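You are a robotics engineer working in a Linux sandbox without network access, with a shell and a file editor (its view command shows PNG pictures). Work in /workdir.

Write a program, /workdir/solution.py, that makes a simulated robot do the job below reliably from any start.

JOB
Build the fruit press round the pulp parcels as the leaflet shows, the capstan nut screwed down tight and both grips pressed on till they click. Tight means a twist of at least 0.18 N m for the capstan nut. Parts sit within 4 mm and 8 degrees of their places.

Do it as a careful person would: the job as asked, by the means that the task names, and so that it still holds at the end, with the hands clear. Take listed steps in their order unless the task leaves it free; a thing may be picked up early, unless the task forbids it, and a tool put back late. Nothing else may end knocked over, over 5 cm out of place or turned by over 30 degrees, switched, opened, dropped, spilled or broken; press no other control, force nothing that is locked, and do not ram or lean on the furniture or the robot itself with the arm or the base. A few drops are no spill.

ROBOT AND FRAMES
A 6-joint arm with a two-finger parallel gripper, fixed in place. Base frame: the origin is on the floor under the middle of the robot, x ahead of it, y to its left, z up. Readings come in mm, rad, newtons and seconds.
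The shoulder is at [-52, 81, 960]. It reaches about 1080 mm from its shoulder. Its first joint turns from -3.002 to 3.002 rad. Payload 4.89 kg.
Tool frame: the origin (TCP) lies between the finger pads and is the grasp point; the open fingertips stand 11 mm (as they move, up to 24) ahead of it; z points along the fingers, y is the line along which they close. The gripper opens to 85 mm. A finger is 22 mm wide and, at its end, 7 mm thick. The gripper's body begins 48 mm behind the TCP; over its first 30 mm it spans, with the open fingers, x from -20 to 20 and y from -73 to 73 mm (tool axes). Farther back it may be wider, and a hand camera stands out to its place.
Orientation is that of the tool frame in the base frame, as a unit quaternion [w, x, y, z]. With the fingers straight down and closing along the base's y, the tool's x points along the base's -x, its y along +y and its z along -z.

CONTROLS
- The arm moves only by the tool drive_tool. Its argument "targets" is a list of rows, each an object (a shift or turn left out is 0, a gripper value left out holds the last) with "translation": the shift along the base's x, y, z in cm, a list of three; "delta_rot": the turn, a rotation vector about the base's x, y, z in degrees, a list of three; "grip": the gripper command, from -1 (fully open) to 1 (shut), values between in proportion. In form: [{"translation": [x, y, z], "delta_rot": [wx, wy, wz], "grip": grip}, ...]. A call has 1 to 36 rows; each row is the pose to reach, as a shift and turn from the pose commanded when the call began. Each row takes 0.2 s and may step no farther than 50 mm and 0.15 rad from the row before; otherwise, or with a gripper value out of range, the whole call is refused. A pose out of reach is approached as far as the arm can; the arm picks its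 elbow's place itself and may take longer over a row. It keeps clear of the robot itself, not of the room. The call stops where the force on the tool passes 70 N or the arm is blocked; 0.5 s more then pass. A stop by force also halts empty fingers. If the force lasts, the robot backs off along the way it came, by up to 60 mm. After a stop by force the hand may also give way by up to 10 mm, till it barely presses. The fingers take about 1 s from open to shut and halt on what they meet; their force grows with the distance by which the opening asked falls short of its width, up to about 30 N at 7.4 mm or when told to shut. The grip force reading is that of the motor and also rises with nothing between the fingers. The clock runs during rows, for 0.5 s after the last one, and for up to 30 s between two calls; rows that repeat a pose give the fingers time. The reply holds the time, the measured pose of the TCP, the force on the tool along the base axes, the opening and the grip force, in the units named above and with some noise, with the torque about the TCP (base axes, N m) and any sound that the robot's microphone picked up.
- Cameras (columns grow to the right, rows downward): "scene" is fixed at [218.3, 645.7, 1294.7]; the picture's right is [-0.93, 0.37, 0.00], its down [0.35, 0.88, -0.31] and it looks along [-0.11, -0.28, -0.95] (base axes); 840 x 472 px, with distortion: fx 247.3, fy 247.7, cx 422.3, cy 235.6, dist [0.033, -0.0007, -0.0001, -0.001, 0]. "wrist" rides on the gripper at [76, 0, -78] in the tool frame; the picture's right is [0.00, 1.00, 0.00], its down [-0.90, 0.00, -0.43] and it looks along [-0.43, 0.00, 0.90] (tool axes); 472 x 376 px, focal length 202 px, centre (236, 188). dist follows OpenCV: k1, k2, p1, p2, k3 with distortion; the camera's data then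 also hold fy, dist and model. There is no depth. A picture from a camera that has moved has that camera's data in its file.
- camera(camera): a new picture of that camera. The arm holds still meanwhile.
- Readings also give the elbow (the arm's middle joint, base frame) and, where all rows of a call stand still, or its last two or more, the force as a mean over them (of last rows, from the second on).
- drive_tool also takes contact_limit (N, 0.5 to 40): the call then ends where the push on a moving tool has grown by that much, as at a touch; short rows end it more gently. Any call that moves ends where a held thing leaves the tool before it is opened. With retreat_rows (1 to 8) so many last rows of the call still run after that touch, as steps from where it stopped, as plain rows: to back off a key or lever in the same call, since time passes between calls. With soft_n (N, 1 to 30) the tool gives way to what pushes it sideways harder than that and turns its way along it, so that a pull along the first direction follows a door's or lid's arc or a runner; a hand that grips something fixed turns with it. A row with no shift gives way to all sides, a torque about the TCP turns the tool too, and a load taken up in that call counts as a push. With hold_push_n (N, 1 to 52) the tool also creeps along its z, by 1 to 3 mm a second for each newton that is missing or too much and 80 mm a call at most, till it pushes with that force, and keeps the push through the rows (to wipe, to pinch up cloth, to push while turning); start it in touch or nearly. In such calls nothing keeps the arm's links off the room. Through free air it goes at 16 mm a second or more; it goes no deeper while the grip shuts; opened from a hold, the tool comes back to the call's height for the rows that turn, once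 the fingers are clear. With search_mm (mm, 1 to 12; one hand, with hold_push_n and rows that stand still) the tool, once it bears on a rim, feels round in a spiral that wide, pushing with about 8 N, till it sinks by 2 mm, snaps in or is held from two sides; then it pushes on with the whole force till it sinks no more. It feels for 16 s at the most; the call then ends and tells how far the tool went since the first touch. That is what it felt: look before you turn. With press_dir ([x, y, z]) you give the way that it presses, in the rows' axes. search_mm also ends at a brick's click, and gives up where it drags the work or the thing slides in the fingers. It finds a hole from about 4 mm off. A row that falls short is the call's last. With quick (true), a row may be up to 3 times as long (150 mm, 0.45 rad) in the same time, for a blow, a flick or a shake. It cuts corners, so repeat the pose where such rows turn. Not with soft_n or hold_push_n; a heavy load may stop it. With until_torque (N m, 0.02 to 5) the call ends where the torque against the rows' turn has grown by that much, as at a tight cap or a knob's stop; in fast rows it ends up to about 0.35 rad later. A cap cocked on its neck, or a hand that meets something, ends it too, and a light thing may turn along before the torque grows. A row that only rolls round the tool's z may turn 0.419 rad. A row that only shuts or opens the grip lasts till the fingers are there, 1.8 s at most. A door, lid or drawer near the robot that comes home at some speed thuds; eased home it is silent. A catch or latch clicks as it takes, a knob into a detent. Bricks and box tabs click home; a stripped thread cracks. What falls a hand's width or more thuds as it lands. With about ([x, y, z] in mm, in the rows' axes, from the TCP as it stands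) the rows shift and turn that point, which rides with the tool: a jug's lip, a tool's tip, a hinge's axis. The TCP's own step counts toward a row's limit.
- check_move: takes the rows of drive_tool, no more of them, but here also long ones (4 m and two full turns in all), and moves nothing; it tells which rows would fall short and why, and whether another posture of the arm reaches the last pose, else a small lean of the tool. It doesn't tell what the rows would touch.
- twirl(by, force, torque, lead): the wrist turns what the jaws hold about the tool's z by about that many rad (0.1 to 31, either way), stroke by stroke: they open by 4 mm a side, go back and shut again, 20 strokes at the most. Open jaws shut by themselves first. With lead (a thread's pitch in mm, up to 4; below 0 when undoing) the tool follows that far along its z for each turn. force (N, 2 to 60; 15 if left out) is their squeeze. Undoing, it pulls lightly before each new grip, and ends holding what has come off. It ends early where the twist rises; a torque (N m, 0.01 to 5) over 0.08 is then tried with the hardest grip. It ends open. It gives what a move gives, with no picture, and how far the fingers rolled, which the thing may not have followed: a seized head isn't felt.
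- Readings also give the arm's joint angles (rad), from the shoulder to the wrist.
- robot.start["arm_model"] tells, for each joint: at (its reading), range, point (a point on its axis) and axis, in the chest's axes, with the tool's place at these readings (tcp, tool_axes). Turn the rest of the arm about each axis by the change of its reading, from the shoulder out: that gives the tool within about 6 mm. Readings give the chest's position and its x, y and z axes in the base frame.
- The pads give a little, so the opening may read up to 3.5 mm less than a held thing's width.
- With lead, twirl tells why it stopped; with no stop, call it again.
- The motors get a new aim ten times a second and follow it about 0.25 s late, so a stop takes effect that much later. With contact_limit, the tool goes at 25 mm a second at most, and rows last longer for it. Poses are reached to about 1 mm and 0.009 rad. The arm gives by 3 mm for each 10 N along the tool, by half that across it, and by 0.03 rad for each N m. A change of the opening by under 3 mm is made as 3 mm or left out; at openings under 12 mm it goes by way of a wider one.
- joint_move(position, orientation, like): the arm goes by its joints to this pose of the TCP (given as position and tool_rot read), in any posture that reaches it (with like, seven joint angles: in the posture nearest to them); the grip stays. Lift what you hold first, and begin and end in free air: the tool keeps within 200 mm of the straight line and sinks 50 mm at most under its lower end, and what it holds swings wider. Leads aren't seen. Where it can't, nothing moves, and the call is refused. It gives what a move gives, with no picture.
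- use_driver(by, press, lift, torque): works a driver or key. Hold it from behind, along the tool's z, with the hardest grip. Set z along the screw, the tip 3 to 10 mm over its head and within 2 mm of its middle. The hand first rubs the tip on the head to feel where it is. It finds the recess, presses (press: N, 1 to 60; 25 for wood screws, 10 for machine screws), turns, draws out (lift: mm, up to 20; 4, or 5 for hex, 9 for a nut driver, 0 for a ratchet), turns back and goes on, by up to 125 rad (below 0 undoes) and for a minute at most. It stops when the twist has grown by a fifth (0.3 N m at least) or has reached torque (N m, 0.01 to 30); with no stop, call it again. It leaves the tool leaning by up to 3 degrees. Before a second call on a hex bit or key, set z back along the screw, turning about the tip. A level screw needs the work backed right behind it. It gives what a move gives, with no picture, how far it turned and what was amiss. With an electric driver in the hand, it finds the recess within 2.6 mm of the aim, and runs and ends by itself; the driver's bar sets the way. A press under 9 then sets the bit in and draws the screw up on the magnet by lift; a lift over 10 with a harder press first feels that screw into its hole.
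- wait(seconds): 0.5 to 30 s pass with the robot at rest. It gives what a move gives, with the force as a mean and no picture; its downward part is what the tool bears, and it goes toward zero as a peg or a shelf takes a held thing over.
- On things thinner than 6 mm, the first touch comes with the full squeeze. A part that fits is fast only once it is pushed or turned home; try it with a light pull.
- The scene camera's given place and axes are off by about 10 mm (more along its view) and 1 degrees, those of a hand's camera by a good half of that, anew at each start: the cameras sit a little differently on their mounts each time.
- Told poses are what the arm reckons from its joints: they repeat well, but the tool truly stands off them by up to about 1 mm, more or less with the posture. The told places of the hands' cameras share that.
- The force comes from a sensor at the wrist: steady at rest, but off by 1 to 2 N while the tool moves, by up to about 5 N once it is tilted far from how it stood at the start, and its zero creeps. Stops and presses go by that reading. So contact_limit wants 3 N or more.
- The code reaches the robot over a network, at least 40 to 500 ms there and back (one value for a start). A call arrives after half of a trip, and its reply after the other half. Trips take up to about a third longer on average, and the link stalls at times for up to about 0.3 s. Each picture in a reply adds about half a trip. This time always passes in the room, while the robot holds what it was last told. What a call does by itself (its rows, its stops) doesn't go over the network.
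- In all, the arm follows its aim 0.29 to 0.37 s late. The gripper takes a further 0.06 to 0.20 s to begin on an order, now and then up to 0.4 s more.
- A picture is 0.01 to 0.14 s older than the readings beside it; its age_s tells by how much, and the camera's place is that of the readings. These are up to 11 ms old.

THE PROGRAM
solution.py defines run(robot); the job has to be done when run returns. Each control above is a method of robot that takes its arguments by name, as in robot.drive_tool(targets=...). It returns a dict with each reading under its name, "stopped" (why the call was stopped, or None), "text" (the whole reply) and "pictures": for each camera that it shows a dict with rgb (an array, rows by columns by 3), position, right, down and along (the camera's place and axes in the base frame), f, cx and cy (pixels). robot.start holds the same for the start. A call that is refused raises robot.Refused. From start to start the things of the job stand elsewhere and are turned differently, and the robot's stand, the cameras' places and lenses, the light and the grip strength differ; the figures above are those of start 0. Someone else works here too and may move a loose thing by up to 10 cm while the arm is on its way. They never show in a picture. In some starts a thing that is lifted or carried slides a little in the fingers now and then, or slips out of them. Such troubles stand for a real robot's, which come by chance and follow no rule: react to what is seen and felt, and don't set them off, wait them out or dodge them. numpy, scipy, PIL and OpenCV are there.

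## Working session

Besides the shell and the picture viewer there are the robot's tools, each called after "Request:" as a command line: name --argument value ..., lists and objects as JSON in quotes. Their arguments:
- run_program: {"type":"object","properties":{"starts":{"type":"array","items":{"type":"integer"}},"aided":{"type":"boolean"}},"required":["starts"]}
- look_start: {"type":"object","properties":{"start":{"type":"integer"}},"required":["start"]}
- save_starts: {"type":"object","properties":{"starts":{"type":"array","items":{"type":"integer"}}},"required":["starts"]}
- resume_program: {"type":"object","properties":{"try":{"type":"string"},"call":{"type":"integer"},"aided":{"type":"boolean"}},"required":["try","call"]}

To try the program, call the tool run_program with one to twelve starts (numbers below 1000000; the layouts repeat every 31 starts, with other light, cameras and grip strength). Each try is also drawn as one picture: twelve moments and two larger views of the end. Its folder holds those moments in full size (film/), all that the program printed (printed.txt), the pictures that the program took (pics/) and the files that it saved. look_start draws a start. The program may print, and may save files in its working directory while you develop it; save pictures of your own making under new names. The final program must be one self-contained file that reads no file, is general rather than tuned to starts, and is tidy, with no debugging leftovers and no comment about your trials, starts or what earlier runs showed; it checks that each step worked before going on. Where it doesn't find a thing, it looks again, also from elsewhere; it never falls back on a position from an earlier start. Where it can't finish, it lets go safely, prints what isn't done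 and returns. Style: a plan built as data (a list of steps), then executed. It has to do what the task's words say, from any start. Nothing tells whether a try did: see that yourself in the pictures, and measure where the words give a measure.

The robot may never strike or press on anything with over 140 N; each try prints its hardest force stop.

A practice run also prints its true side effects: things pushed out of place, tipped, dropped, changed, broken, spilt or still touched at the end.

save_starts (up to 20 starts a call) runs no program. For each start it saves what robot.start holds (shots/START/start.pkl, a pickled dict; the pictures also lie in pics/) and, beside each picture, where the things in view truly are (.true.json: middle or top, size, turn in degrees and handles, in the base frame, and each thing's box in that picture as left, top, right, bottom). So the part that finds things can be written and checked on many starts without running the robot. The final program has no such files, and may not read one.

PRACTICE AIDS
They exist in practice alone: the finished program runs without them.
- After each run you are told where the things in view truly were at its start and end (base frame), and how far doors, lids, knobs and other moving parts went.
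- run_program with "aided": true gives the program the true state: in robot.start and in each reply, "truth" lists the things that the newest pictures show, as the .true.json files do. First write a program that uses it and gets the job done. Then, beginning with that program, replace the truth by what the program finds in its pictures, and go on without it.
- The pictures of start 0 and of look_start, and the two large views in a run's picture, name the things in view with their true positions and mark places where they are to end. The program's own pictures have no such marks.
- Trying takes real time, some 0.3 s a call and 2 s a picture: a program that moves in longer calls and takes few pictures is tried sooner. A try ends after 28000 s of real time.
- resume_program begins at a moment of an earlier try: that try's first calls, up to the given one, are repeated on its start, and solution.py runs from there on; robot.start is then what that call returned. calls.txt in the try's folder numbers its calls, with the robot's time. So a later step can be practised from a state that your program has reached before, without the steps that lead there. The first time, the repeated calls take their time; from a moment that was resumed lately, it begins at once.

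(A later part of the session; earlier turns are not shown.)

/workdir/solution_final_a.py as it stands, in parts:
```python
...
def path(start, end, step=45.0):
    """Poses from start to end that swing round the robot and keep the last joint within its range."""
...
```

Request:
run_program --starts '[300,301,302,303,304,305,306,307,308,309,310,311]'

```text
start 300: the program ran to its end; ended at 1071 s after 376 calls; force stops 0; side effects: none; picture: runs/052_start300/film.png
truly, at the start (base frame, mm): fruit press pan middle [431.0, 649.0, 846.0], turned -48.0 degrees; drain disc middle [190.0, 614.0, 758.0], turned -43.0 degrees; pulp parcel middle [301.0, 774.0, 769.0], turned -12.0 degrees; basket half middle [42.0, 783.0, 782.0], turned -41.0 degrees; locking staple middle [578.0, 212.0, 769.0], turned -82.0 degrees; pressing board middle [414.0, 355.0, 757.0], turned -40.0 degrees; pressing block middle [792.0, 496.0, 752.0], turned -69.0 degrees; pulp parcel middle [323.0, 934.0, 769.0], turned 178.0 degrees; basket half middle [130.0, 850.0, 782.0], turned -47.0 degrees; locking staple middle [584.0, 172.0, 769.0], turned -82.0 degrees; pressing board middle [510.0, 433.0, 757.0], turned -50.0 degrees; pressing block middle [278.0, 483.0, 752.0], turned 54.0 degrees; pressure plate middle [585.0, 509.0, 749.0], turned 123.0 degrees; capstan nut middle [658.0, 558.0, 754.0], turned -52.0 degrees; wooden grip middle [685.0, 451.0, 752.0], turned -47.0 degrees; wooden grip middle [520.0, 315.0, 752.0], turned -149.0 degrees
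truly, at the end (base frame, mm): fruit press pan middle [431.0, 649.0, 846.0], turned -48.0 degrees; basket half middle [414.0, 634.0, 837.0], turned 131.0 degrees; locking staple middle [387.0, 720.0, 872.0], turned -48.0 degrees; pressing board middle [419.0, 637.0, 874.0], turned 132.0 degrees; pressing block middle [458.0, 640.0, 899.0], turned -49.0 degrees; basket half middle [469.0, 683.0, 837.0], turned -48.0 degrees; locking staple middle [496.0, 596.0, 872.0], turned -49.0 degrees; pressing board middle [463.0, 677.0, 874.0], turned -49.0 degrees; pressing block middle [425.0, 674.0, 899.0], turned -49.0 degrees; pressure plate middle [442.0, 659.0, 920.0], turned 159.0 degrees; capstan nut middle [442.0, 659.0, 943.0], turned 85.0 degrees; wooden grip middle [446.0, 714.0, 961.0], turned -169.0 degrees; wooden grip middle [437.0, 604.0, 961.0], turned -126.0 degrees; leaflet middle [683.0, 810.0, 873.0], turned -30.0 degrees
The press is built.

start 301: the program ran to its end; ended at 843 s after 311 calls; force stops 0; side effects: none; picture: runs/052_start301/film.png
truly, at the start (base frame, mm): fruit press pan middle [827.0, 62.0, 846.0], turned -175.0 degrees; drain disc middle [622.0, 193.0, 758.0], turned -94.0 degrees; pulp parcel middle [761.0, 292.0, 769.0], turned -112.0 degrees; basket half middle [628.0, 433.0, 782.0], turned -83.0 degrees; locking staple middle [631.0, -396.0, 769.0], turned -75.0 degrees; pressing board middle [672.0, -84.0, 757.0], turned -89.0 degrees; pressing block middle [777.0, -150.0, 752.0], turned 88.0 degrees; pulp parcel middle [967.0, 410.0, 769.0], turned 2.0 degrees; basket half middle [802.0, 507.0, 782.0], turned -74.0 degrees; locking staple middle [641.0, -435.0, 769.0], turned -75.0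 degrees; pressing board middle [648.0, -261.0, 757.0], turned 135.0 degrees; pressing block middle [762.0, -363.0, 752.0], turned 78.0 degrees; pressure plate middle [973.0, -243.0, 749.0], turned -180.0 degrees; capstan nut middle [877.0, -238.0, 754.0], turned 94.0 degrees; wooden grip middle [566.0, -127.0, 752.0], turned 43.0 degrees; wooden grip middle [810.0, -280.0, 752.0], turned 92.0 degrees
truly, at the end (base frame, mm): fruit press pan middle [827.0, 62.0, 846.0], turned -175.0 degrees; drain disc middle [829.0, 46.0, 813.0], turned -104.0 degrees; basket half middle [832.0, 10.0, 837.0], turned -175.0 degrees; locking staple middle [746.0, 39.0, 872.0], turned 5.0 degrees; pressing board middle [826.0, 76.0, 874.0], turned 5.0 degrees; pressing block middle [853.0, 48.0, 899.0], turned -174.0 degrees; basket half middle [826.0, 83.0, 837.0], turned 6.0 degrees; locking staple middle [912.0, 54.0, 872.0], turned 7.0 degrees; pressing board middle [832.0, 16.0, 874.0], turned -174.0 degrees; pressing block middle [804.0, 47.0, 899.0], turned -174.0 degrees; pressure plate middle [829.0, 47.0, 920.0], turned 170.0 degrees; capstan nut middle [828.0, 47.0, 943.0], turned 144.0 degrees; wooden grip middle [873.0, 15.0, 961.0], turned -144.0 degrees; wooden grip middle [784.0, 79.0, 961.0], turned -167.0 degrees; leaflet middle [1094.0, 86.0, 873.0], turned -94.0 degrees
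The press is built.

start 302: the program ran to its end; ended at 763 s after 308 calls; force stops 0; side effects: none; picture: runs/052_start302/film.png
truly, at the start (base frame, mm): fruit press pan middle [527.0, 542.0, 846.0], turned 38.0 degrees; drain disc middle [303.0, 444.0, 758.0], turned 61.0 degrees; pulp parcel middle [352.0, 647.0, 769.0], turned -27.0 degrees; basket half middle [119.0, 704.0, 782.0], turned 170.0 degrees; locking staple middle [694.0, 109.0, 769.0], turned -72.0 degrees; pressing board middle [549.0, 230.0, 757.0], turned 35.0 degrees; pressing block middle [640.0, 413.0, 752.0], turned -44.0 degrees; pulp parcel middle [439.0, 761.0, 769.0], turned 29.0 degrees; basket half middle [228.0, 870.0, 782.0], turned -84.0 degrees; locking staple middle [707.0, 70.0, 769.0], turned -72.0 degrees; pressing board middle [604.0, 321.0, 757.0], turned -45.0 degrees; pressing block middle [749.0, 482.0, 752.0], turned 147.0 degrees; pressure plate middle [719.0, 254.0, 749.0], turned 117.0 degrees; capstan nut middle [808.0, 397.0, 754.0], turned -107.0 degrees; wooden grip middle [477.0, 273.0, 752.0], turned -78.0 degrees; wooden grip middle [695.0, 362.0, 752.0], turned 175.0 degrees
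truly, at the end (base frame, mm): fruit press pan middle [527.0, 542.0, 846.0], turned 38.0 degrees; drain disc middle [518.0, 554.0, 813.0], turned 83.0 degrees; basket half middle [496.0, 582.0, 837.0], turned 38.0 degrees; locking staple middle [454.0, 502.0, 872.0], turned 38.0 degrees; pressing board middle [500.0, 576.0, 874.0], turned 38.0 degrees; pressing block middle [536.0, 568.0, 899.0], turned 38.0 degrees; basket half middle [540.0, 524.0, 837.0], turned -142.0 degrees; locking staple middle [584.0, 604.0, 872.0], turned 37.0 degrees; pressing board middle [537.0, 529.0, 874.0], turned -142.0 degrees; pressing block middle [498.0, 538.0, 899.0], turned -142.0 degrees; pressure plate middle [519.0, 553.0, 920.0], turned 143.0 degrees; capstan nut middle [518.0, 553.0, 943.0], turned 179.0 degrees; wooden grip middle [463.0, 554.0, 961.0], turned -124.0 degrees; wooden grip middle [573.0, 552.0, 961.0], turned -106.0 degrees; leaflet middle [736.0, 756.0, 873.0], turned -40.0 degrees
The press is built.

start 303: the program ran to its end; ended at 951 s after 382 calls; force stops 0; side effects: none; picture: runs/052_start303/film.png
truly, at the start (base frame, mm): fruit press pan middle [548.0, 681.0, 846.0], turned -34.0 degrees; drain disc middle [254.0, 671.0, 758.0], turned -42.0 degrees; pulp parcel middle [354.0, 779.0, 769.0], turned -45.0 degrees; basket half middle [99.0, 846.0, 782.0], turned 89.0 degrees; locking staple middle [686.0, 237.0, 769.0], turned -30.0 degrees; pressing board middle [493.0, 412.0, 757.0], turned -54.0 degrees; pressing block middle [698.0, 565.0, 752.0], turned -69.0 degrees; pulp parcel middle [453.0, 893.0, 769.0], turned 49.0 degrees; basket half middle [218.0, 947.0, 782.0], turned 140.0 degrees; locking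 staple middle [721.0, 217.0, 769.0], turned -30.0 degrees; pressing board middle [628.0, 421.0, 757.0], turned 137.0 degrees; pressing block middle [822.0, 631.0, 752.0], turned -5.0 degrees; pressure plate middle [868.0, 393.0, 749.0], turned 33.0 degrees; capstan nut middle [766.0, 357.0, 754.0], turned -42.0 degrees; wooden grip middle [759.0, 474.0, 752.0], turned -147.0 degrees; wooden grip middle [379.0, 550.0, 752.0], turned -101.0 degrees
truly, at the end (base frame, mm): fruit press pan middle [548.0, 681.0, 846.0], turned -34.0 degrees; drain disc middle [556.0, 694.0, 813.0], turned -59.0 degrees; basket half middle [536.0, 663.0, 837.0], turned 148.0 degrees; locking staple middle [486.0, 738.0, 872.0], turned -32.0 degrees; pressing board middle [571.0, 719.0, 874.0], turned -32.0 degrees; pressing block middle [536.0, 708.0, 899.0], turned -33.0 degrees; basket half middle [576.0, 724.0, 837.0], turned -33.0 degrees; locking staple middle [627.0, 649.0, 872.0], turned -33.0 degrees; pressing board middle [540.0, 669.0, 874.0], turned 147.0 degrees; pressing block middle [576.0, 681.0, 899.0], turned -32.0 degrees; pressure plate middle [557.0, 694.0, 920.0], turned 62.0 degrees; capstan nut middle [556.0, 694.0, 943.0], turned -82.0 degrees; wooden grip middle [549.0, 748.0, 961.0], turned -156.0 degrees; wooden grip middle [564.0, 639.0, 961.0], turned -127.0 degrees; leaflet middle [703.0, 903.0, 873.0], turned -41.0 degrees
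The press is built.

start 304: the program ran to its end; ended at 1000 s after 394 calls; force stops 0; side effects: none; picture: runs/052_start304/film.png
truly, at the start (base frame, mm): fruit press pan middle [539.0, 601.0, 846.0], turned -44.0 degrees; drain disc middle [302.0, 679.0, 758.0], turned -28.0 degrees; pulp parcel middle [436.0, 751.0, 769.0], turned -2.0 degrees; basket half middle [147.0, 784.0, 782.0], turned -46.0 degrees; locking staple middle [724.0, 271.0, 769.0], turned -42.0 degrees; pressing board middle [556.0, 358.0, 757.0], turned 110.0 degrees; pressing block middle [878.0, 328.0, 752.0], turned 17.0 degrees; pulp parcel middle [503.0, 845.0, 769.0], turned 174.0 degrees; basket half middle [149.0, 919.0, 782.0], turned -50.0 degrees; locking staple middle [754.0, 244.0, 769.0], turned -42.0 degrees; pressing board middle [646.0, 454.0, 757.0], turned -143.0 degrees; pressing block middle [782.0, 443.0, 752.0], turned -88.0 degrees; pressure plate middle [895.0, 537.0, 749.0], turned 39.0 degrees; capstan nut middle [744.0, 562.0, 754.0], turned -157.0 degrees; wooden grip middle [651.0, 298.0, 752.0], turned 7.0 degrees; wooden grip middle [695.0, 342.0, 752.0], turned 125.0 degrees
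truly, at the end (base frame, mm): fruit press pan middle [539.0, 601.0, 846.0], turned -44.0 degrees; drain disc middle [550.0, 613.0, 813.0], turned -58.0 degrees; basket half middle [575.0, 640.0, 837.0], turned -43.0 degrees; locking staple middle [609.0, 556.0, 872.0], turned 136.0 degrees; pressing board middle [530.0, 591.0, 874.0], turned 137.0 degrees; pressing block middle [533.0, 631.0, 899.0], turned 136.0 degrees; basket half middle [525.0, 587.0, 837.0], turned 136.0 degrees; locking staple middle [491.0, 670.0, 872.0], turned -44.0 degrees; pressing board middle [571.0, 635.0, 874.0], turned -44.0 degrees; pressing block middle [568.0, 597.0, 899.0], turned -43.0 degrees; pressure plate middle [550.0, 613.0, 920.0], turned -34.0 degrees; capstan nut middle [549.0, 612.0, 943.0], turned 91.0 degrees; wooden grip middle [548.0, 667.0, 961.0], turned 168.0 degrees; wooden grip middle [551.0, 557.0, 961.0], turned 63.0 degrees; leaflet middle [756.0, 883.0, 873.0], turned -54.0 degrees
The press is built.

start 305: the program ran to its end; ended at 918 s after 369 calls; force stops 0; side effects: none; picture: runs/052_start305/film.png
truly, at the start (base frame, mm): fruit press pan middle [752.0, 124.0, 846.0], turned -91.0 degrees; drain disc middle [640.0, 356.0, 758.0], turned -95.0 degrees; pulp parcel middle [846.0, 618.0, 769.0], turned -135.0 degrees; basket half middle [592.0, 565.0, 782.0], turned -80.0 degrees; locking staple middle [662.0, -291.0, 769.0], turned -111.0 degrees; pressing board middle [595.0, -60.0, 757.0], turned -106.0 degrees; pressing block middle [920.0, 53.0, 752.0], turned 171.0 degrees; pulp parcel middle [777.0, 370.0, 769.0], turned 48.0 degrees; basket half middle [736.0, 540.0, 782.0], turned -96.0 degrees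; locking staple middle [647.0, -328.0, 769.0], turned -111.0 degrees; pressing board middle [701.0, -87.0, 757.0], turned -92.0 degrees; pressing block middle [905.0, -69.0, 752.0], turned -33.0 degrees; pressure plate middle [806.0, -200.0, 749.0], turned 106.0 degrees; capstan nut middle [873.0, -335.0, 754.0], turned -96.0 degrees; wooden grip middle [800.0, -82.0, 752.0], turned 136.0 degrees; wooden grip middle [588.0, 181.0, 752.0], turned -170.0 degrees
truly, at the end (base frame, mm): fruit press pan middle [752.0, 124.0, 846.0], turned -91.0 degrees; basket half middle [731.0, 125.0, 837.0], turned 89.0 degrees; locking staple middle [766.0, 42.0, 872.0], turned 88.0 degrees; pressing board middle [797.0, 125.0, 874.0], turned -91.0 degrees; pressing block middle [768.0, 101.0, 899.0], turned 90.0 degrees; basket half middle [803.0, 124.0, 837.0], turned -91.0 degrees; locking staple middle [769.0, 208.0, 872.0], turned 89.0 degrees; pressing board middle [738.0, 126.0, 874.0], turned 89.0 degrees; pressing block middle [768.0, 149.0, 899.0], turned -90.0 degrees; pressure plate middle [767.0, 124.0, 920.0], turned 137.0 degrees; capstan nut middle [767.0, 124.0, 943.0], turned -135.0 degrees; wooden grip middle [728.0, 85.0, 961.0], turned 171.0 degrees; wooden grip middle [806.0, 162.0, 961.0], turned 145.0 degrees; leaflet middle [1085.0, 65.0, 873.0], turned -96.0 degrees
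The press is built.

start 306: the program ran to its end; ended at 878 s after 333 calls; force stops 0; side effects: none; picture: runs/052_start306/film.png
truly, at the start (base frame, mm): fruit press pan middle [460.0, 601.0, 846.0], turned -45.0 degrees; drain disc middle [212.0, 644.0, 758.0], turned 159.0 degrees; pulp parcel middle [338.0, 849.0, 769.0], turned 102.0 degrees; basket half middle [113.0, 806.0, 782.0], turned -45.0 degrees; locking staple middle [693.0, 261.0, 769.0], turned -44.0 degrees; pressing board middle [484.0, 349.0, 757.0], turned -94.0 degrees; pressing block middle [696.0, 580.0, 752.0], turned -139.0 degrees; pulp parcel middle [301.0, 734.0, 769.0], turned -56.0 degrees; basket half middle [187.0, 857.0, 782.0], turned -42.0 degrees; locking staple middle [722.0, 233.0, 769.0], turned -44.0 degrees; pressing board middle [588.0, 462.0, 757.0], turned -58.0 degrees; pressing block middle [765.0, 377.0, 752.0], turned 100.0 degrees; pressure plate middle [819.0, 508.0, 749.0], turned -118.0 degrees; capstan nut middle [792.0, 196.0, 754.0], turned -139.0 degrees; wooden grip middle [642.0, 541.0, 752.0], turned 97.0 degrees; wooden grip middle [534.0, 234.0, 752.0], turned 128.0 degrees
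truly, at the end (base frame, mm): fruit press pan middle [460.0, 601.0, 846.0], turned -45.0 degrees; drain disc middle [470.0, 613.0, 813.0], turned 131.0 degrees; basket half middle [496.0, 638.0, 837.0], turned -45.0 degrees; locking staple middle [529.0, 554.0, 872.0], turned 134.0 degrees; pressing board middle [492.0, 633.0, 874.0], turned -45.0 degrees; pressing block middle [454.0, 630.0, 899.0], turned 135.0 degrees; basket half middle [445.0, 587.0, 837.0], turned 135.0 degrees; locking staple middle [412.0, 672.0, 872.0], turned 135.0 degrees; pressing board middle [449.0, 592.0, 874.0], turned 135.0 degrees; pressing block middle [488.0, 596.0, 899.0], turned 135.0 degrees; pressure plate middle [470.0, 612.0, 920.0], turned -39.0 degrees; capstan nut middle [470.0, 612.0, 943.0], turned -85.0 degrees; wooden grip middle [475.0, 557.0, 961.0], turned -131.0 degrees; wooden grip middle [465.0, 667.0, 961.0], turned -164.0 degrees; leaflet middle [688.0, 881.0, 873.0], turned -36.0 degrees
The press is built.

start 307: the program ran to its end; ended at 877 s after 355 calls; force stops 0; side effects: none; picture: runs/052_start307/film.png
truly, at the start (base frame, mm): fruit press pan middle [815.0, -8.0, 846.0], turned 7.0 degrees; drain disc middle [684.0, 217.0, 758.0], turned -89.0 degrees; pulp parcel middle [965.0, 241.0, 769.0], turned -95.0 degrees; basket half middle [637.0, 405.0, 782.0], turned 139.0 degrees; locking staple middle [653.0, -423.0, 769.0], turned -109.0 degrees; pressing board middle [604.0, -246.0, 757.0], turned 90.0 degrees; pressing block middle [852.0, -165.0, 752.0], turned -93.0 degrees; pulp parcel middle [865.0, 231.0, 769.0], turned 139.0 degrees; basket half middle [936.0, 415.0, 782.0], turned -36.0 degrees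; locking staple middle [640.0, -461.0, 769.0], turned -109.0 degrees; pressing board middle [700.0, -265.0, 757.0], turned 111.0 degrees; pressing block middle [836.0, -248.0, 752.0], turned 18.0 degrees; pressure plate middle [997.0, -299.0, 749.0], turned -65.0 degrees; capstan nut middle [793.0, -481.0, 754.0], turned -95.0 degrees; wooden grip middle [649.0, 60.0, 752.0], turned -9.0 degrees; wooden grip middle [784.0, -365.0, 752.0], turned -127.0 degrees
truly, at the end (base frame, mm): fruit press pan middle [815.0, -8.0, 846.0], turned 7.0 degrees; pulp parcel middle [811.0, 44.0, 828.0], turned 8.0 degrees; basket half middle [819.0, -30.0, 837.0], turned -173.0 degrees; locking staple middle [898.0, 15.0, 872.0], turned 6.0 degrees; pressing board middle [811.0, 36.0, 874.0], turned 6.0 degrees; pressing block middle [840.0, 8.0, 899.0], turned -174.0 degrees; basket half middle [811.0, 43.0, 837.0], turned 6.0 degrees; locking staple middle [732.0, -3.0, 872.0], turned -175.0 degrees; pressing board middle [818.0, -23.0, 874.0], turned -174.0 degrees; pressing block middle [792.0, 3.0, 899.0], turned -174.0 degrees; pressure plate middle [814.0, 6.0, 920.0], turned -43.0 degrees; capstan nut middle [813.0, 7.0, 943.0], turned -38.0 degrees; wooden grip middle [856.0, -27.0, 961.0], turned -147.0 degrees; wooden grip middle [770.0, 41.0, 961.0], turned -173.0 degrees; leaflet middle [1128.0, 78.0, 873.0], turned -88.0 degrees
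The press is built.

start 308: the program ran to its end; ended at 872 s after 336 calls; force stops 0; side effects: none; picture: runs/052_start308/film.png
truly, at the start (base frame, mm): fruit press pan middle [424.0, 566.0, 846.0], turned -45.0 degrees; drain disc middle [157.0, 620.0, 758.0], turned -43.0 degrees; pulp parcel middle [258.0, 915.0, 769.0], turned 18.0 degrees; basket half middle [35.0, 766.0, 782.0], turned -50.0 degrees; locking staple middle [627.0, 141.0, 769.0], turned -28.0 degrees; pressing board middle [466.0, 356.0, 757.0], turned -10.0 degrees; pressing block middle [658.0, 608.0, 752.0], turned -99.0 degrees; pulp parcel middle [296.0, 690.0, 769.0], turned 165.0 degrees; basket half middle [120.0, 824.0, 782.0], turned 127.0 degrees; locking staple middle [662.0, 122.0, 769.0], turned -28.0 degrees; pressing board middle [564.0, 265.0, 757.0], turned -123.0 degrees; pressing block middle [846.0, 410.0, 752.0], turned -115.0 degrees; pressure plate middle [698.0, 356.0, 749.0], turned 18.0 degrees; capstan nut middle [746.0, 91.0, 754.0], turned 57.0 degrees; wooden grip middle [685.0, 233.0, 752.0], turned -86.0 degrees; wooden grip middle [633.0, 453.0, 752.0], turned -78.0 degrees
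truly, at the end (base frame, mm): fruit press pan middle [424.0, 566.0, 846.0], turned -45.0 degrees; drain disc middle [434.0, 576.0, 813.0], turned -73.0 degrees; basket half middle [461.0, 602.0, 837.0], turned -44.0 degrees; locking staple middle [495.0, 518.0, 872.0], turned 136.0 degrees; pressing board middle [415.0, 554.0, 874.0], turned 136.0 degrees; pressing block middle [419.0, 593.0, 899.0], turned 136.0 degrees; basket half middle [409.0, 549.0, 837.0], turned 136.0 degrees; locking staple middle [376.0, 633.0, 872.0], turned 136.0 degrees; pressing board middle [456.0, 597.0, 874.0], turned -44.0 degrees; pressing block middle [453.0, 559.0, 899.0], turned -44.0 degrees; pressure plate middle [436.0, 577.0, 920.0], turned 45.0 degrees; capstan nut middle [435.0, 576.0, 943.0], turned 95.0 degrees; wooden grip middle [440.0, 522.0, 961.0], turned -130.0 degrees; wooden grip middle [430.0, 631.0, 961.0], turned -156.0 degrees; leaflet middle [657.0, 844.0, 873.0], turned -43.0 degrees
The press is built.

start 309: the program ran to its end; ended at 1025 s after 412 calls; force stops 0; side effects: none; picture: runs/052_start309/film.png
truly, at the start (base frame, mm): fruit press pan middle [463.0, 598.0, 846.0], turned -51.0 degrees; drain disc middle [206.0, 631.0, 758.0], turned -26.0 degrees; pulp parcel middle [317.0, 715.0, 769.0], turned 126.0 degrees; basket half middle [32.0, 760.0, 782.0], turned -53.0 degrees; locking staple middle [578.0, 265.0, 769.0], turned -41.0 degrees; pressing board middle [463.0, 306.0, 757.0], turned 135.0 degrees; pressing block middle [597.0, 496.0, 752.0], turned -30.0 degrees; pulp parcel middle [276.0, 913.0, 769.0], turned 14.0 degrees; basket half middle [88.0, 839.0, 782.0], turned -44.0 degrees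; locking staple middle [608.0, 238.0, 769.0], turned -41.0 degrees; pressing board middle [525.0, 383.0, 757.0], turned 130.0 degrees; pressing block middle [722.0, 510.0, 752.0], turned 74.0 degrees; pressure plate middle [789.0, 397.0, 749.0], turned 116.0 degrees; capstan nut middle [694.0, 333.0, 754.0], turned -54.0 degrees; wooden grip middle [784.0, 239.0, 752.0], turned 4.0 degrees; wooden grip middle [566.0, 178.0, 752.0], turned 145.0 degrees
truly, at the end (base frame, mm): fruit press pan middle [463.0, 598.0, 846.0], turned -51.0 degrees; drain disc middle [474.0, 608.0, 813.0], turned -43.0 degrees; basket half middle [446.0, 584.0, 837.0], turned 129.0 degrees; locking staple middle [528.0, 543.0, 872.0], turned 130.0 degrees; pressing board middle [498.0, 626.0, 874.0], turned -50.0 degrees; pressing block middle [490.0, 589.0, 899.0], turned -51.0 degrees; basket half middle [502.0, 631.0, 837.0], turned -50.0 degrees; locking staple middle [422.0, 672.0, 872.0], turned 130.0 degrees; pressing board middle [451.0, 588.0, 874.0], turned 129.0 degrees; pressing block middle [460.0, 625.0, 899.0], turned 129.0 degrees; pressure plate middle [475.0, 608.0, 920.0], turned 141.0 degrees; capstan nut middle [474.0, 607.0, 943.0], turned 89.0 degrees; wooden grip middle [474.0, 552.0, 961.0], turned -28.0 degrees; wooden grip middle [475.0, 662.0, 961.0], turned -173.0 degrees; leaflet middle [630.0, 847.0, 873.0], turned -38.0 degrees
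The press is built.

start 310: the program ran to its end; ended at 937 s after 349 calls; force stops 0; side effects: none; picture: runs/052_start310/film.png
truly, at the start (base frame, mm): fruit press pan middle [566.0, 495.0, 846.0], turned -45.0 degrees; drain disc middle [273.0, 569.0, 758.0], turned -111.0 degrees; pulp parcel middle [429.0, 605.0, 769.0], turned -71.0 degrees; basket half middle [154.0, 732.0, 782.0], turned 150.0 degrees; locking staple middle [793.0, 204.0, 769.0], turned -11.0 degrees; pressing board middle [537.0, 287.0, 757.0], turned -56.0 degrees; pressing block middle [644.0, 633.0, 752.0], turned -121.0 degrees; pulp parcel middle [452.0, 754.0, 769.0], turned 139.0 degrees; basket half middle [311.0, 751.0, 782.0], turned -57.0 degrees; locking staple middle [832.0, 196.0, 769.0], turned -11.0 degrees; pressing board middle [825.0, 452.0, 757.0], turned 43.0 degrees; pressing block middle [755.0, 83.0, 752.0], turned -165.0 degrees; pressure plate middle [869.0, 336.0, 749.0], turned 69.0 degrees; capstan nut middle [910.0, 42.0, 754.0], turned 149.0 degrees; wooden grip middle [754.0, 279.0, 752.0], turned 161.0 degrees; wooden grip middle [680.0, 408.0, 752.0], turned -105.0 degrees
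truly, at the end (base frame, mm): fruit press pan middle [566.0, 495.0, 846.0], turned -45.0 degrees; basket half middle [602.0, 532.0, 837.0], turned -45.0 degrees; locking staple middle [517.0, 565.0, 872.0], turned -45.0 degrees; pressing board middle [555.0, 486.0, 874.0], turned 135.0 degrees; pressing block middle [593.0, 491.0, 899.0], turned -45.0 degrees; pulp parcel middle [553.0, 479.0, 828.0], turned 135.0 degrees; basket half middle [550.0, 481.0, 837.0], turned 135.0 degrees; locking staple middle [634.0, 448.0, 872.0], turned 135.0 degrees; pressing board middle [596.0, 528.0, 874.0], turned -45.0 degrees; pressing block middle [560.0, 525.0, 899.0], turned -45.0 degrees; pressure plate middle [577.0, 506.0, 920.0], turned 79.0 degrees; capstan nut middle [576.0, 506.0, 943.0], turned 89.0 degrees; wooden grip middle [577.0, 561.0, 961.0], turned -167.0 degrees; wooden grip middle [576.0, 451.0, 961.0], turned -158.0 degrees; leaflet middle [844.0, 704.0, 873.0], turned -39.0 degrees
The press is built.

start 311: the program ran to its end; ended at 860 s after 329 calls; force stops 0; side effects: none; picture: runs/052_start311/film.png
truly, at the start (base frame, mm): fruit press pan middle [763.0, 103.0, 846.0], turned -96.0 degrees; drain disc middle [618.0, 305.0, 758.0], turned -95.0 degrees; pulp parcel middle [752.0, 285.0, 769.0], turned -102.0 degrees; basket half middle [557.0, 485.0, 782.0], turned -100.0 degrees; locking staple middle [555.0, -313.0, 769.0], turned -94.0 degrees; pressing board middle [551.0, -74.0, 757.0], turned -100.0 degrees; pressing block middle [654.0, -319.0, 752.0], turned 9.0 degrees; pulp parcel middle [861.0, 372.0, 769.0], turned -63.0 degrees; basket half middle [744.0, 602.0, 782.0], turned -57.0 degrees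; locking staple middle [553.0, -352.0, 769.0], turned -94.0 degrees; pressing board middle [675.0, -143.0, 757.0], turned 100.0 degrees; pressing block middle [775.0, -92.0, 752.0], turned 157.0 degrees; pressure plate middle [876.0, -249.0, 749.0], turned 13.0 degrees; capstan nut middle [811.0, -396.0, 754.0], turned -154.0 degrees; wooden grip middle [615.0, -468.0, 752.0], turned 85.0 degrees; wooden grip middle [542.0, 145.0, 752.0], turned 114.0 degrees
truly, at the end (base frame, mm): fruit press pan middle [763.0, 103.0, 846.0], turned -96.0 degrees; drain disc middle [779.0, 101.0, 813.0], turned -133.0 degrees; basket half middle [815.0, 96.0, 837.0], turned -97.0 degrees; locking staple middle [769.0, 17.0, 872.0], turned 84.0 degrees; pressing board middle [809.0, 97.0, 874.0], turned -97.0 degrees; pressing block middle [778.0, 76.0, 899.0], turned 84.0 degrees; basket half middle [743.0, 105.0, 837.0], turned 83.0 degrees; locking staple middle [789.0, 183.0, 872.0], turned -96.0 degrees; pressing board middle [749.0, 103.0, 874.0], turned 83.0 degrees; pressing block middle [783.0, 123.0, 899.0], turned 83.0 degrees; pressure plate middle [779.0, 101.0, 920.0], turned 36.0 degrees; capstan nut middle [778.0, 101.0, 943.0], turned -137.0 degrees; wooden grip middle [818.0, 138.0, 961.0], turned 148.0 degrees; wooden grip middle [737.0, 64.0, 961.0], turned -167.0 degrees; leaflet middle [1055.0, 171.0, 873.0], turned -87.0 degrees
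The press is built.
```

```bash
cd /workdir && ls runs/052_start300 && head -12 runs/052_start300/calls.txt && cat runs/052_start300/printed.txt && for d in runs/052_*; do echo $d $(grep -ciE 'leant|blocked' $d/calls.txt) $(grep -ci 'left the tool' $d/calls.txt) $(grep -ci 'thud' $d/calls.txt); done; cut -d' ' -f3- runs/052_start300/calls.txt | sed 's/[0-9.]//g' | sort | uniq -c | sort -rn | head -20
```

```text
calls.txt
film
film.png
pics
printed.txt
solution.py
1 0.2 s camera
2 4.4 s drive_tool
3 4.9 s camera
4 7.2 s drive_tool
5 7.7 s camera
6 11.3 s drive_tool
7 11.8 s camera
8 15.5 s drive_tool
9 15.9 s camera
10 21.9 s drive_tool
11 22.3 s camera
12 27.6 s drive_tool
The press is built.
runs/052_start300 0 0 0
runs/052_start301 0 0 0
runs/052_start302 0 0 0
runs/052_start303 0 0 0
runs/052_start304 0 0 0
runs/052_start305 0 0 0
runs/052_start306 0 0 0
runs/052_start307 0 0 0
runs/052_start308 0 0 0
runs/052_start309 0 0 0
runs/052_start310 0 0 0
runs/052_start311 0 0 0
    267 s drive_tool
    104 s camera
      3 s twirl
      2 s wait
```

View /workdir/runs/052_start300/film.png

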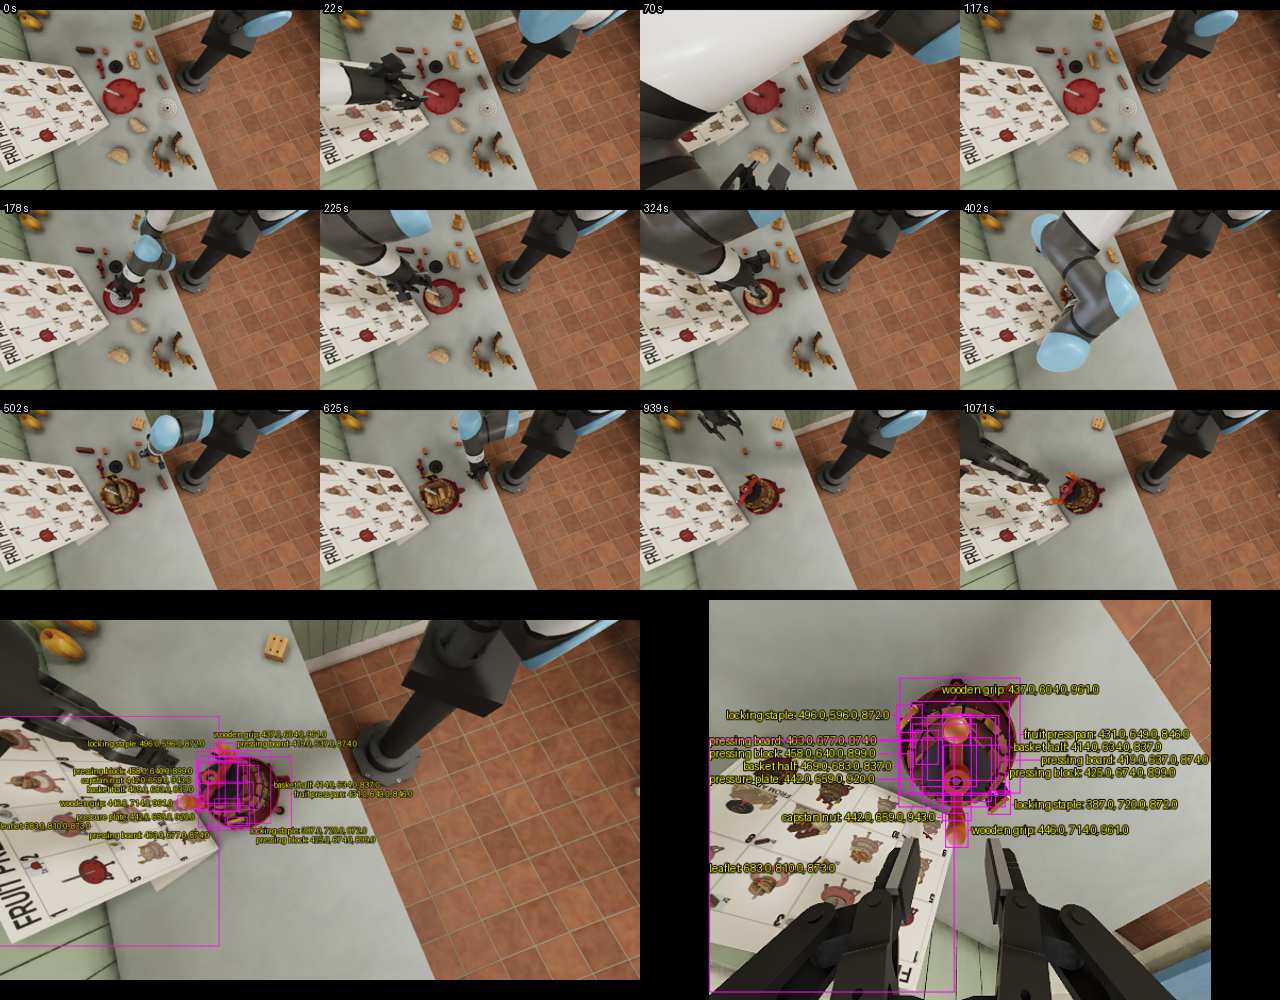

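```bash
cd /workdir && for d in runs/052_*; do echo "$d waits at: $(grep wait $d/calls.txt | awk '{printf "%s(%ds) ",$1,$2}')  twirls: $(grep twirl $d/calls.txt | awk '{printf "%s ",$1}')"; done; ls runs/052_start300/pics | head; ls runs/052_start300/pics | wc -l; ls runs/052_start300/film; cmp solution.py runs/052_start300/solution.py && echo same
```

```text
runs/052_start300 waits at: 268(669s) 318(936s)   twirls: 304 307 310 
runs/052_start301 waits at:   twirls: 247 250 253 
runs/052_start302 waits at:   twirls: 246 249 252 
runs/052_start303 waits at: 60(142s) 62(145s) 282(602s)   twirls: 318 321 324 
runs/052_start304 waits at: 198(436s) 251(557s) 323(862s)   twirls: 303 306 309 
runs/052_start305 waits at: 62(145s)   twirls: 305 308 311 
runs/052_start306 waits at:   twirls: 268 271 274 
runs/052_start307 waits at: 130(275s)   twirls: 286 289 292 
runs/052_start308 waits at:   twirls: 273 276 279 
runs/052_start309 waits at: 98(218s)   twirls: 323 326 329 
runs/052_start310 waits at:   twirls: 270 273 276 
runs/052_start311 waits at: 73(162s)   twirls: 265 268 271 
000_scene.json
000_scene.png
000_wrist.json
000_wrist.png
001_scene.json
001_scene.png
003_wrist.json
003_wrist.png
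006_wrist.json
006_wrist.png
212
00_0s.png
01_22s.png
02_70s.png
03_117s.png
04_178s.png
05_225s.png
06_324s.png
07_402s.png
08_502s.png
09_625s.png
10_939s.png
11_1071s.png
same
```

```bash
cd /workdir && cat > v/t60.py <<'E'
import sys,glob,os,cv2,numpy as np
rows=[]
for spec in sys.argv[2:]:
    tag,n=spec.split(':'); n=int(n); d=glob.glob('/workdir/runs/*'+tag)[-1] if False else '/workdir/runs/'+tag
    calls=[l.split() for l in open(d+'/calls.txt')]
    pics=sorted(glob.glob(d+'/pics/*_wrist.png'))
    cams=[int(c[0]) for c in calls if c[3]=='camera']
    nums=[int(os.path.basename(p)[:3]) for p in pics]
    print(spec,' '.join('%s:%s(%s)'%(c[0],c[3][:3],c[1]) for c in calls[n-8:n+4]))
    print('   ',len(cams),len(nums),[k for k in nums if abs(k-n)<14])
E
python3 v/t60.py x 052_start300:268 052_start300:318 052_start303:60 052_start304:323; cat runs/052_start300/pics/003_wrist.json | head -c 600
```

```text
052_start300:268 261:cam(655.8) 262:dri(658.1) 263:dri(660.4) 264:dri(662.2) 265:dri(664.4) 266:cam(664.8) 267:dri(668.3) 268:wai(669.7) 269:dri(671.1) 270:dri(672.5) 271:dri(677.1) 272:cam(677.5)
    104 104 [256, 264, 266, 272, 274, 281]
052_start300:318 311:cam(919.4) 312:dri(922.0) 313:dri(923.4) 314:dri(927.5) 315:cam(927.9) 316:dri(934.5) 317:cam(934.9) 318:wai(936.6) 319:dri(938.7) 320:dri(945.9) 321:cam(946.3) 322:dri(948.4)
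    104 104 [306, 312, 314, 316, 318, 324, 326]
052_start303:60 53:cam(111.5) 54:dri(132.7) 55:cam(132.8) 56:dri(135.0) 57:dri(137.6) 58:dri(139.2) 59:dri(141.7) 60:wai(142.9) 61:dri(143.9) 62:wai(145.0) 63:dri(146.8) 64:dri(147.8)
    104 104 [47, 49, 52, 54, 57, 59, 62, 64, 67, 70]
052_start304:323 316:cam(849.2) 317:dri(851.0) 318:dri(853.6) 319:dri(855.3) 320:dri(857.1) 321:cam(857.2) 322:dri(861.0) 323:wai(862.1) 324:dri(863.3) 325:dri(864.3) 326:dri(869.6) 327:cam(869.7)
    109 109 [316, 318, 324, 326, 333, 335]
{"position": [388.9, 549.3, 1147.0], "right": [-0.8569, 0.5156, 0.0008], "down": [0.4899, 0.8137, 0.3128], "along": [0.1606, 0.2685, -0.9499], "f": 201.5, "cx": 236.0, "cy": 188.0, "age_s": 0.02}
```

```bash
cd /workdir && cat > v/t60.py <<'E'
import sys,glob,os,cv2,numpy as np
rows=[]
for spec in sys.argv[1:]:
    tag,n=spec.split(':'); n=int(n); d='/workdir/runs/'+tag
    calls=[l.split() for l in open(d+'/calls.txt')]
    pics=sorted(glob.glob(d+'/pics/*_wrist.png'))
    cams=[int(c[0]) for c in calls if c[3]=='camera']
    print(spec,' '.join('%s:%s(%s)'%(c[0],c[3][:3],c[1]) for c in calls[n-9:n+5]))
    k=max(i for i,c in enumerate(cams) if c<n)
    row=[]
    for i in (k-1,k,k+1,k+2):
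        im=cv2.resize(cv2.imread(pics[i]),None,fx=.8,fy=.8,interpolation=cv2.INTER_AREA)
        cv2.putText(im,'%s call %d %s'%(tag[-3:],cams[i],'before' if i<=k else 'after'),(4,16),0,.55,(0,255,255),2)
        row.append(im)
    rows.append(np.hstack(row))
cv2.imwrite('/workdir/v/t.png',np.vstack(rows))
E
python3 v/t60.py 052_start300:268 052_start300:318 052_start303:60 052_start303:282 && cp v/t.png v/ta.png; python3 v/t60.py 052_start304:198 052_start304:251 052_start304:323 052_start305:62 && cp v/t.png v/tb.png;  python3 v/t60.py 052_start307:130 052_start309:98 052_start311:73 && cp v/t.png v/tc.png
```

```text
052_start300:268 260:dri(655.4) 261:cam(655.8) 262:dri(658.1) 263:dri(660.4) 264:dri(662.2) 265:dri(664.4) 266:cam(664.8) 267:dri(668.3) 268:wai(669.7) 269:dri(671.1) 270:dri(672.5) 271:dri(677.1) 272:cam(677.5) 273:dri(680.6)
052_start300:318 310:twi(919.0) 311:cam(919.4) 312:dri(922.0) 313:dri(923.4) 314:dri(927.5) 315:cam(927.9) 316:dri(934.5) 317:cam(934.9) 318:wai(936.6) 319:dri(938.7) 320:dri(945.9) 321:cam(946.3) 322:dri(948.4) 323:dri(951.4)
052_start303:60 52:dri(111.4) 53:cam(111.5) 54:dri(132.7) 55:cam(132.8) 56:dri(135.0) 57:dri(137.6) 58:dri(139.2) 59:dri(141.7) 60:wai(142.9) 61:dri(143.9) 62:wai(145.0) 63:dri(146.8) 64:dri(147.8) 65:dri(150.4)
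052_start303:282 274:dri(589.1) 275:cam(589.2) 276:dri(591.1) 277:dri(593.1) 278:dri(594.7) 279:dri(596.5) 280:cam(596.6) 281:dri(601.2) 282:wai(602.4) 283:dri(603.5) 284:dri(604.6) 285:dri(609.2) 286:cam(609.3) 287:dri(611.5)
052_start304:198 190:dri(423.7) 191:cam(423.8) 192:dri(425.7) 193:dri(427.9) 194:dri(429.5) 195:dri(431.3) 196:cam(431.4) 197:dri(434.9) 198:wai(436.2) 199:dri(437.4) 200:dri(438.5) 201:dri(442.9) 202:cam(443.1) 203:dri(445.0)
052_start304:251 243:dri(543.1) 244:cam(543.2) 245:dri(548.7) 246:cam(548.8) 247:dri(550.7) 248:dri(552.9) 249:dri(554.5) 250:dri(556.5) 251:wai(557.6) 252:dri(560.0) 253:dri(561.1) 254:dri(564.0) 255:cam(564.1) 256:dri(567.6)
052_start304:323 315:dri(849.1) 316:cam(849.2) 317:dri(851.0) 318:dri(853.6) 319:dri(855.3) 320:dri(857.1) 321:cam(857.2) 322:dri(861.0) 323:wai(862.1) 324:dri(863.3) 325:dri(864.3) 326:dri(869.6) 327:cam(869.7) 328:dri(872.4)
052_start305:62 54:dri(134.2) 55:cam(134.3) 56:dri(136.0) 57:dri(138.5) 58:dri(140.1) 59:dri(141.8) 60:cam(141.9) 61:dri(144.2) 62:wai(145.3) 63:dri(146.5) 64:dri(147.4) 65:dri(149.9) 66:cam(150.1) 67:dri(153.6)
052_start307:130 122:dri(264.1) 123:cam(264.3) 124:dri(266.0) 125:dri(268.0) 126:dri(269.5) 127:dri(271.3) 128:cam(271.5) 129:dri(273.9) 130:wai(275.1) 131:dri(276.2) 132:dri(277.2) 133:dri(280.0) 134:cam(280.1) 135:dri(283.7)
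052_start309:98 90:dri(204.4) 91:cam(204.5) 92:dri(206.6) 93:dri(210.5) 94:dri(212.8) 95:dri(214.6) 96:cam(214.7) 97:dri(217.3) 98:wai(218.4) 99:dri(220.2) 100:dri(221.3) 101:dri(225.3) 102:cam(225.4) 103:dri(229.0)
052_start311:73 65:dri(146.2) 66:dri(148.4) 67:dri(150.4) 68:dri(151.6) 69:dri(155.7) 70:cam(155.8) 71:dri(161.3) 72:cam(161.4) 73:wai(162.7) 74:dri(163.9) 75:dri(167.9) 76:cam(168.1) 77:dri(171.6) 78:cam(171.8)
```

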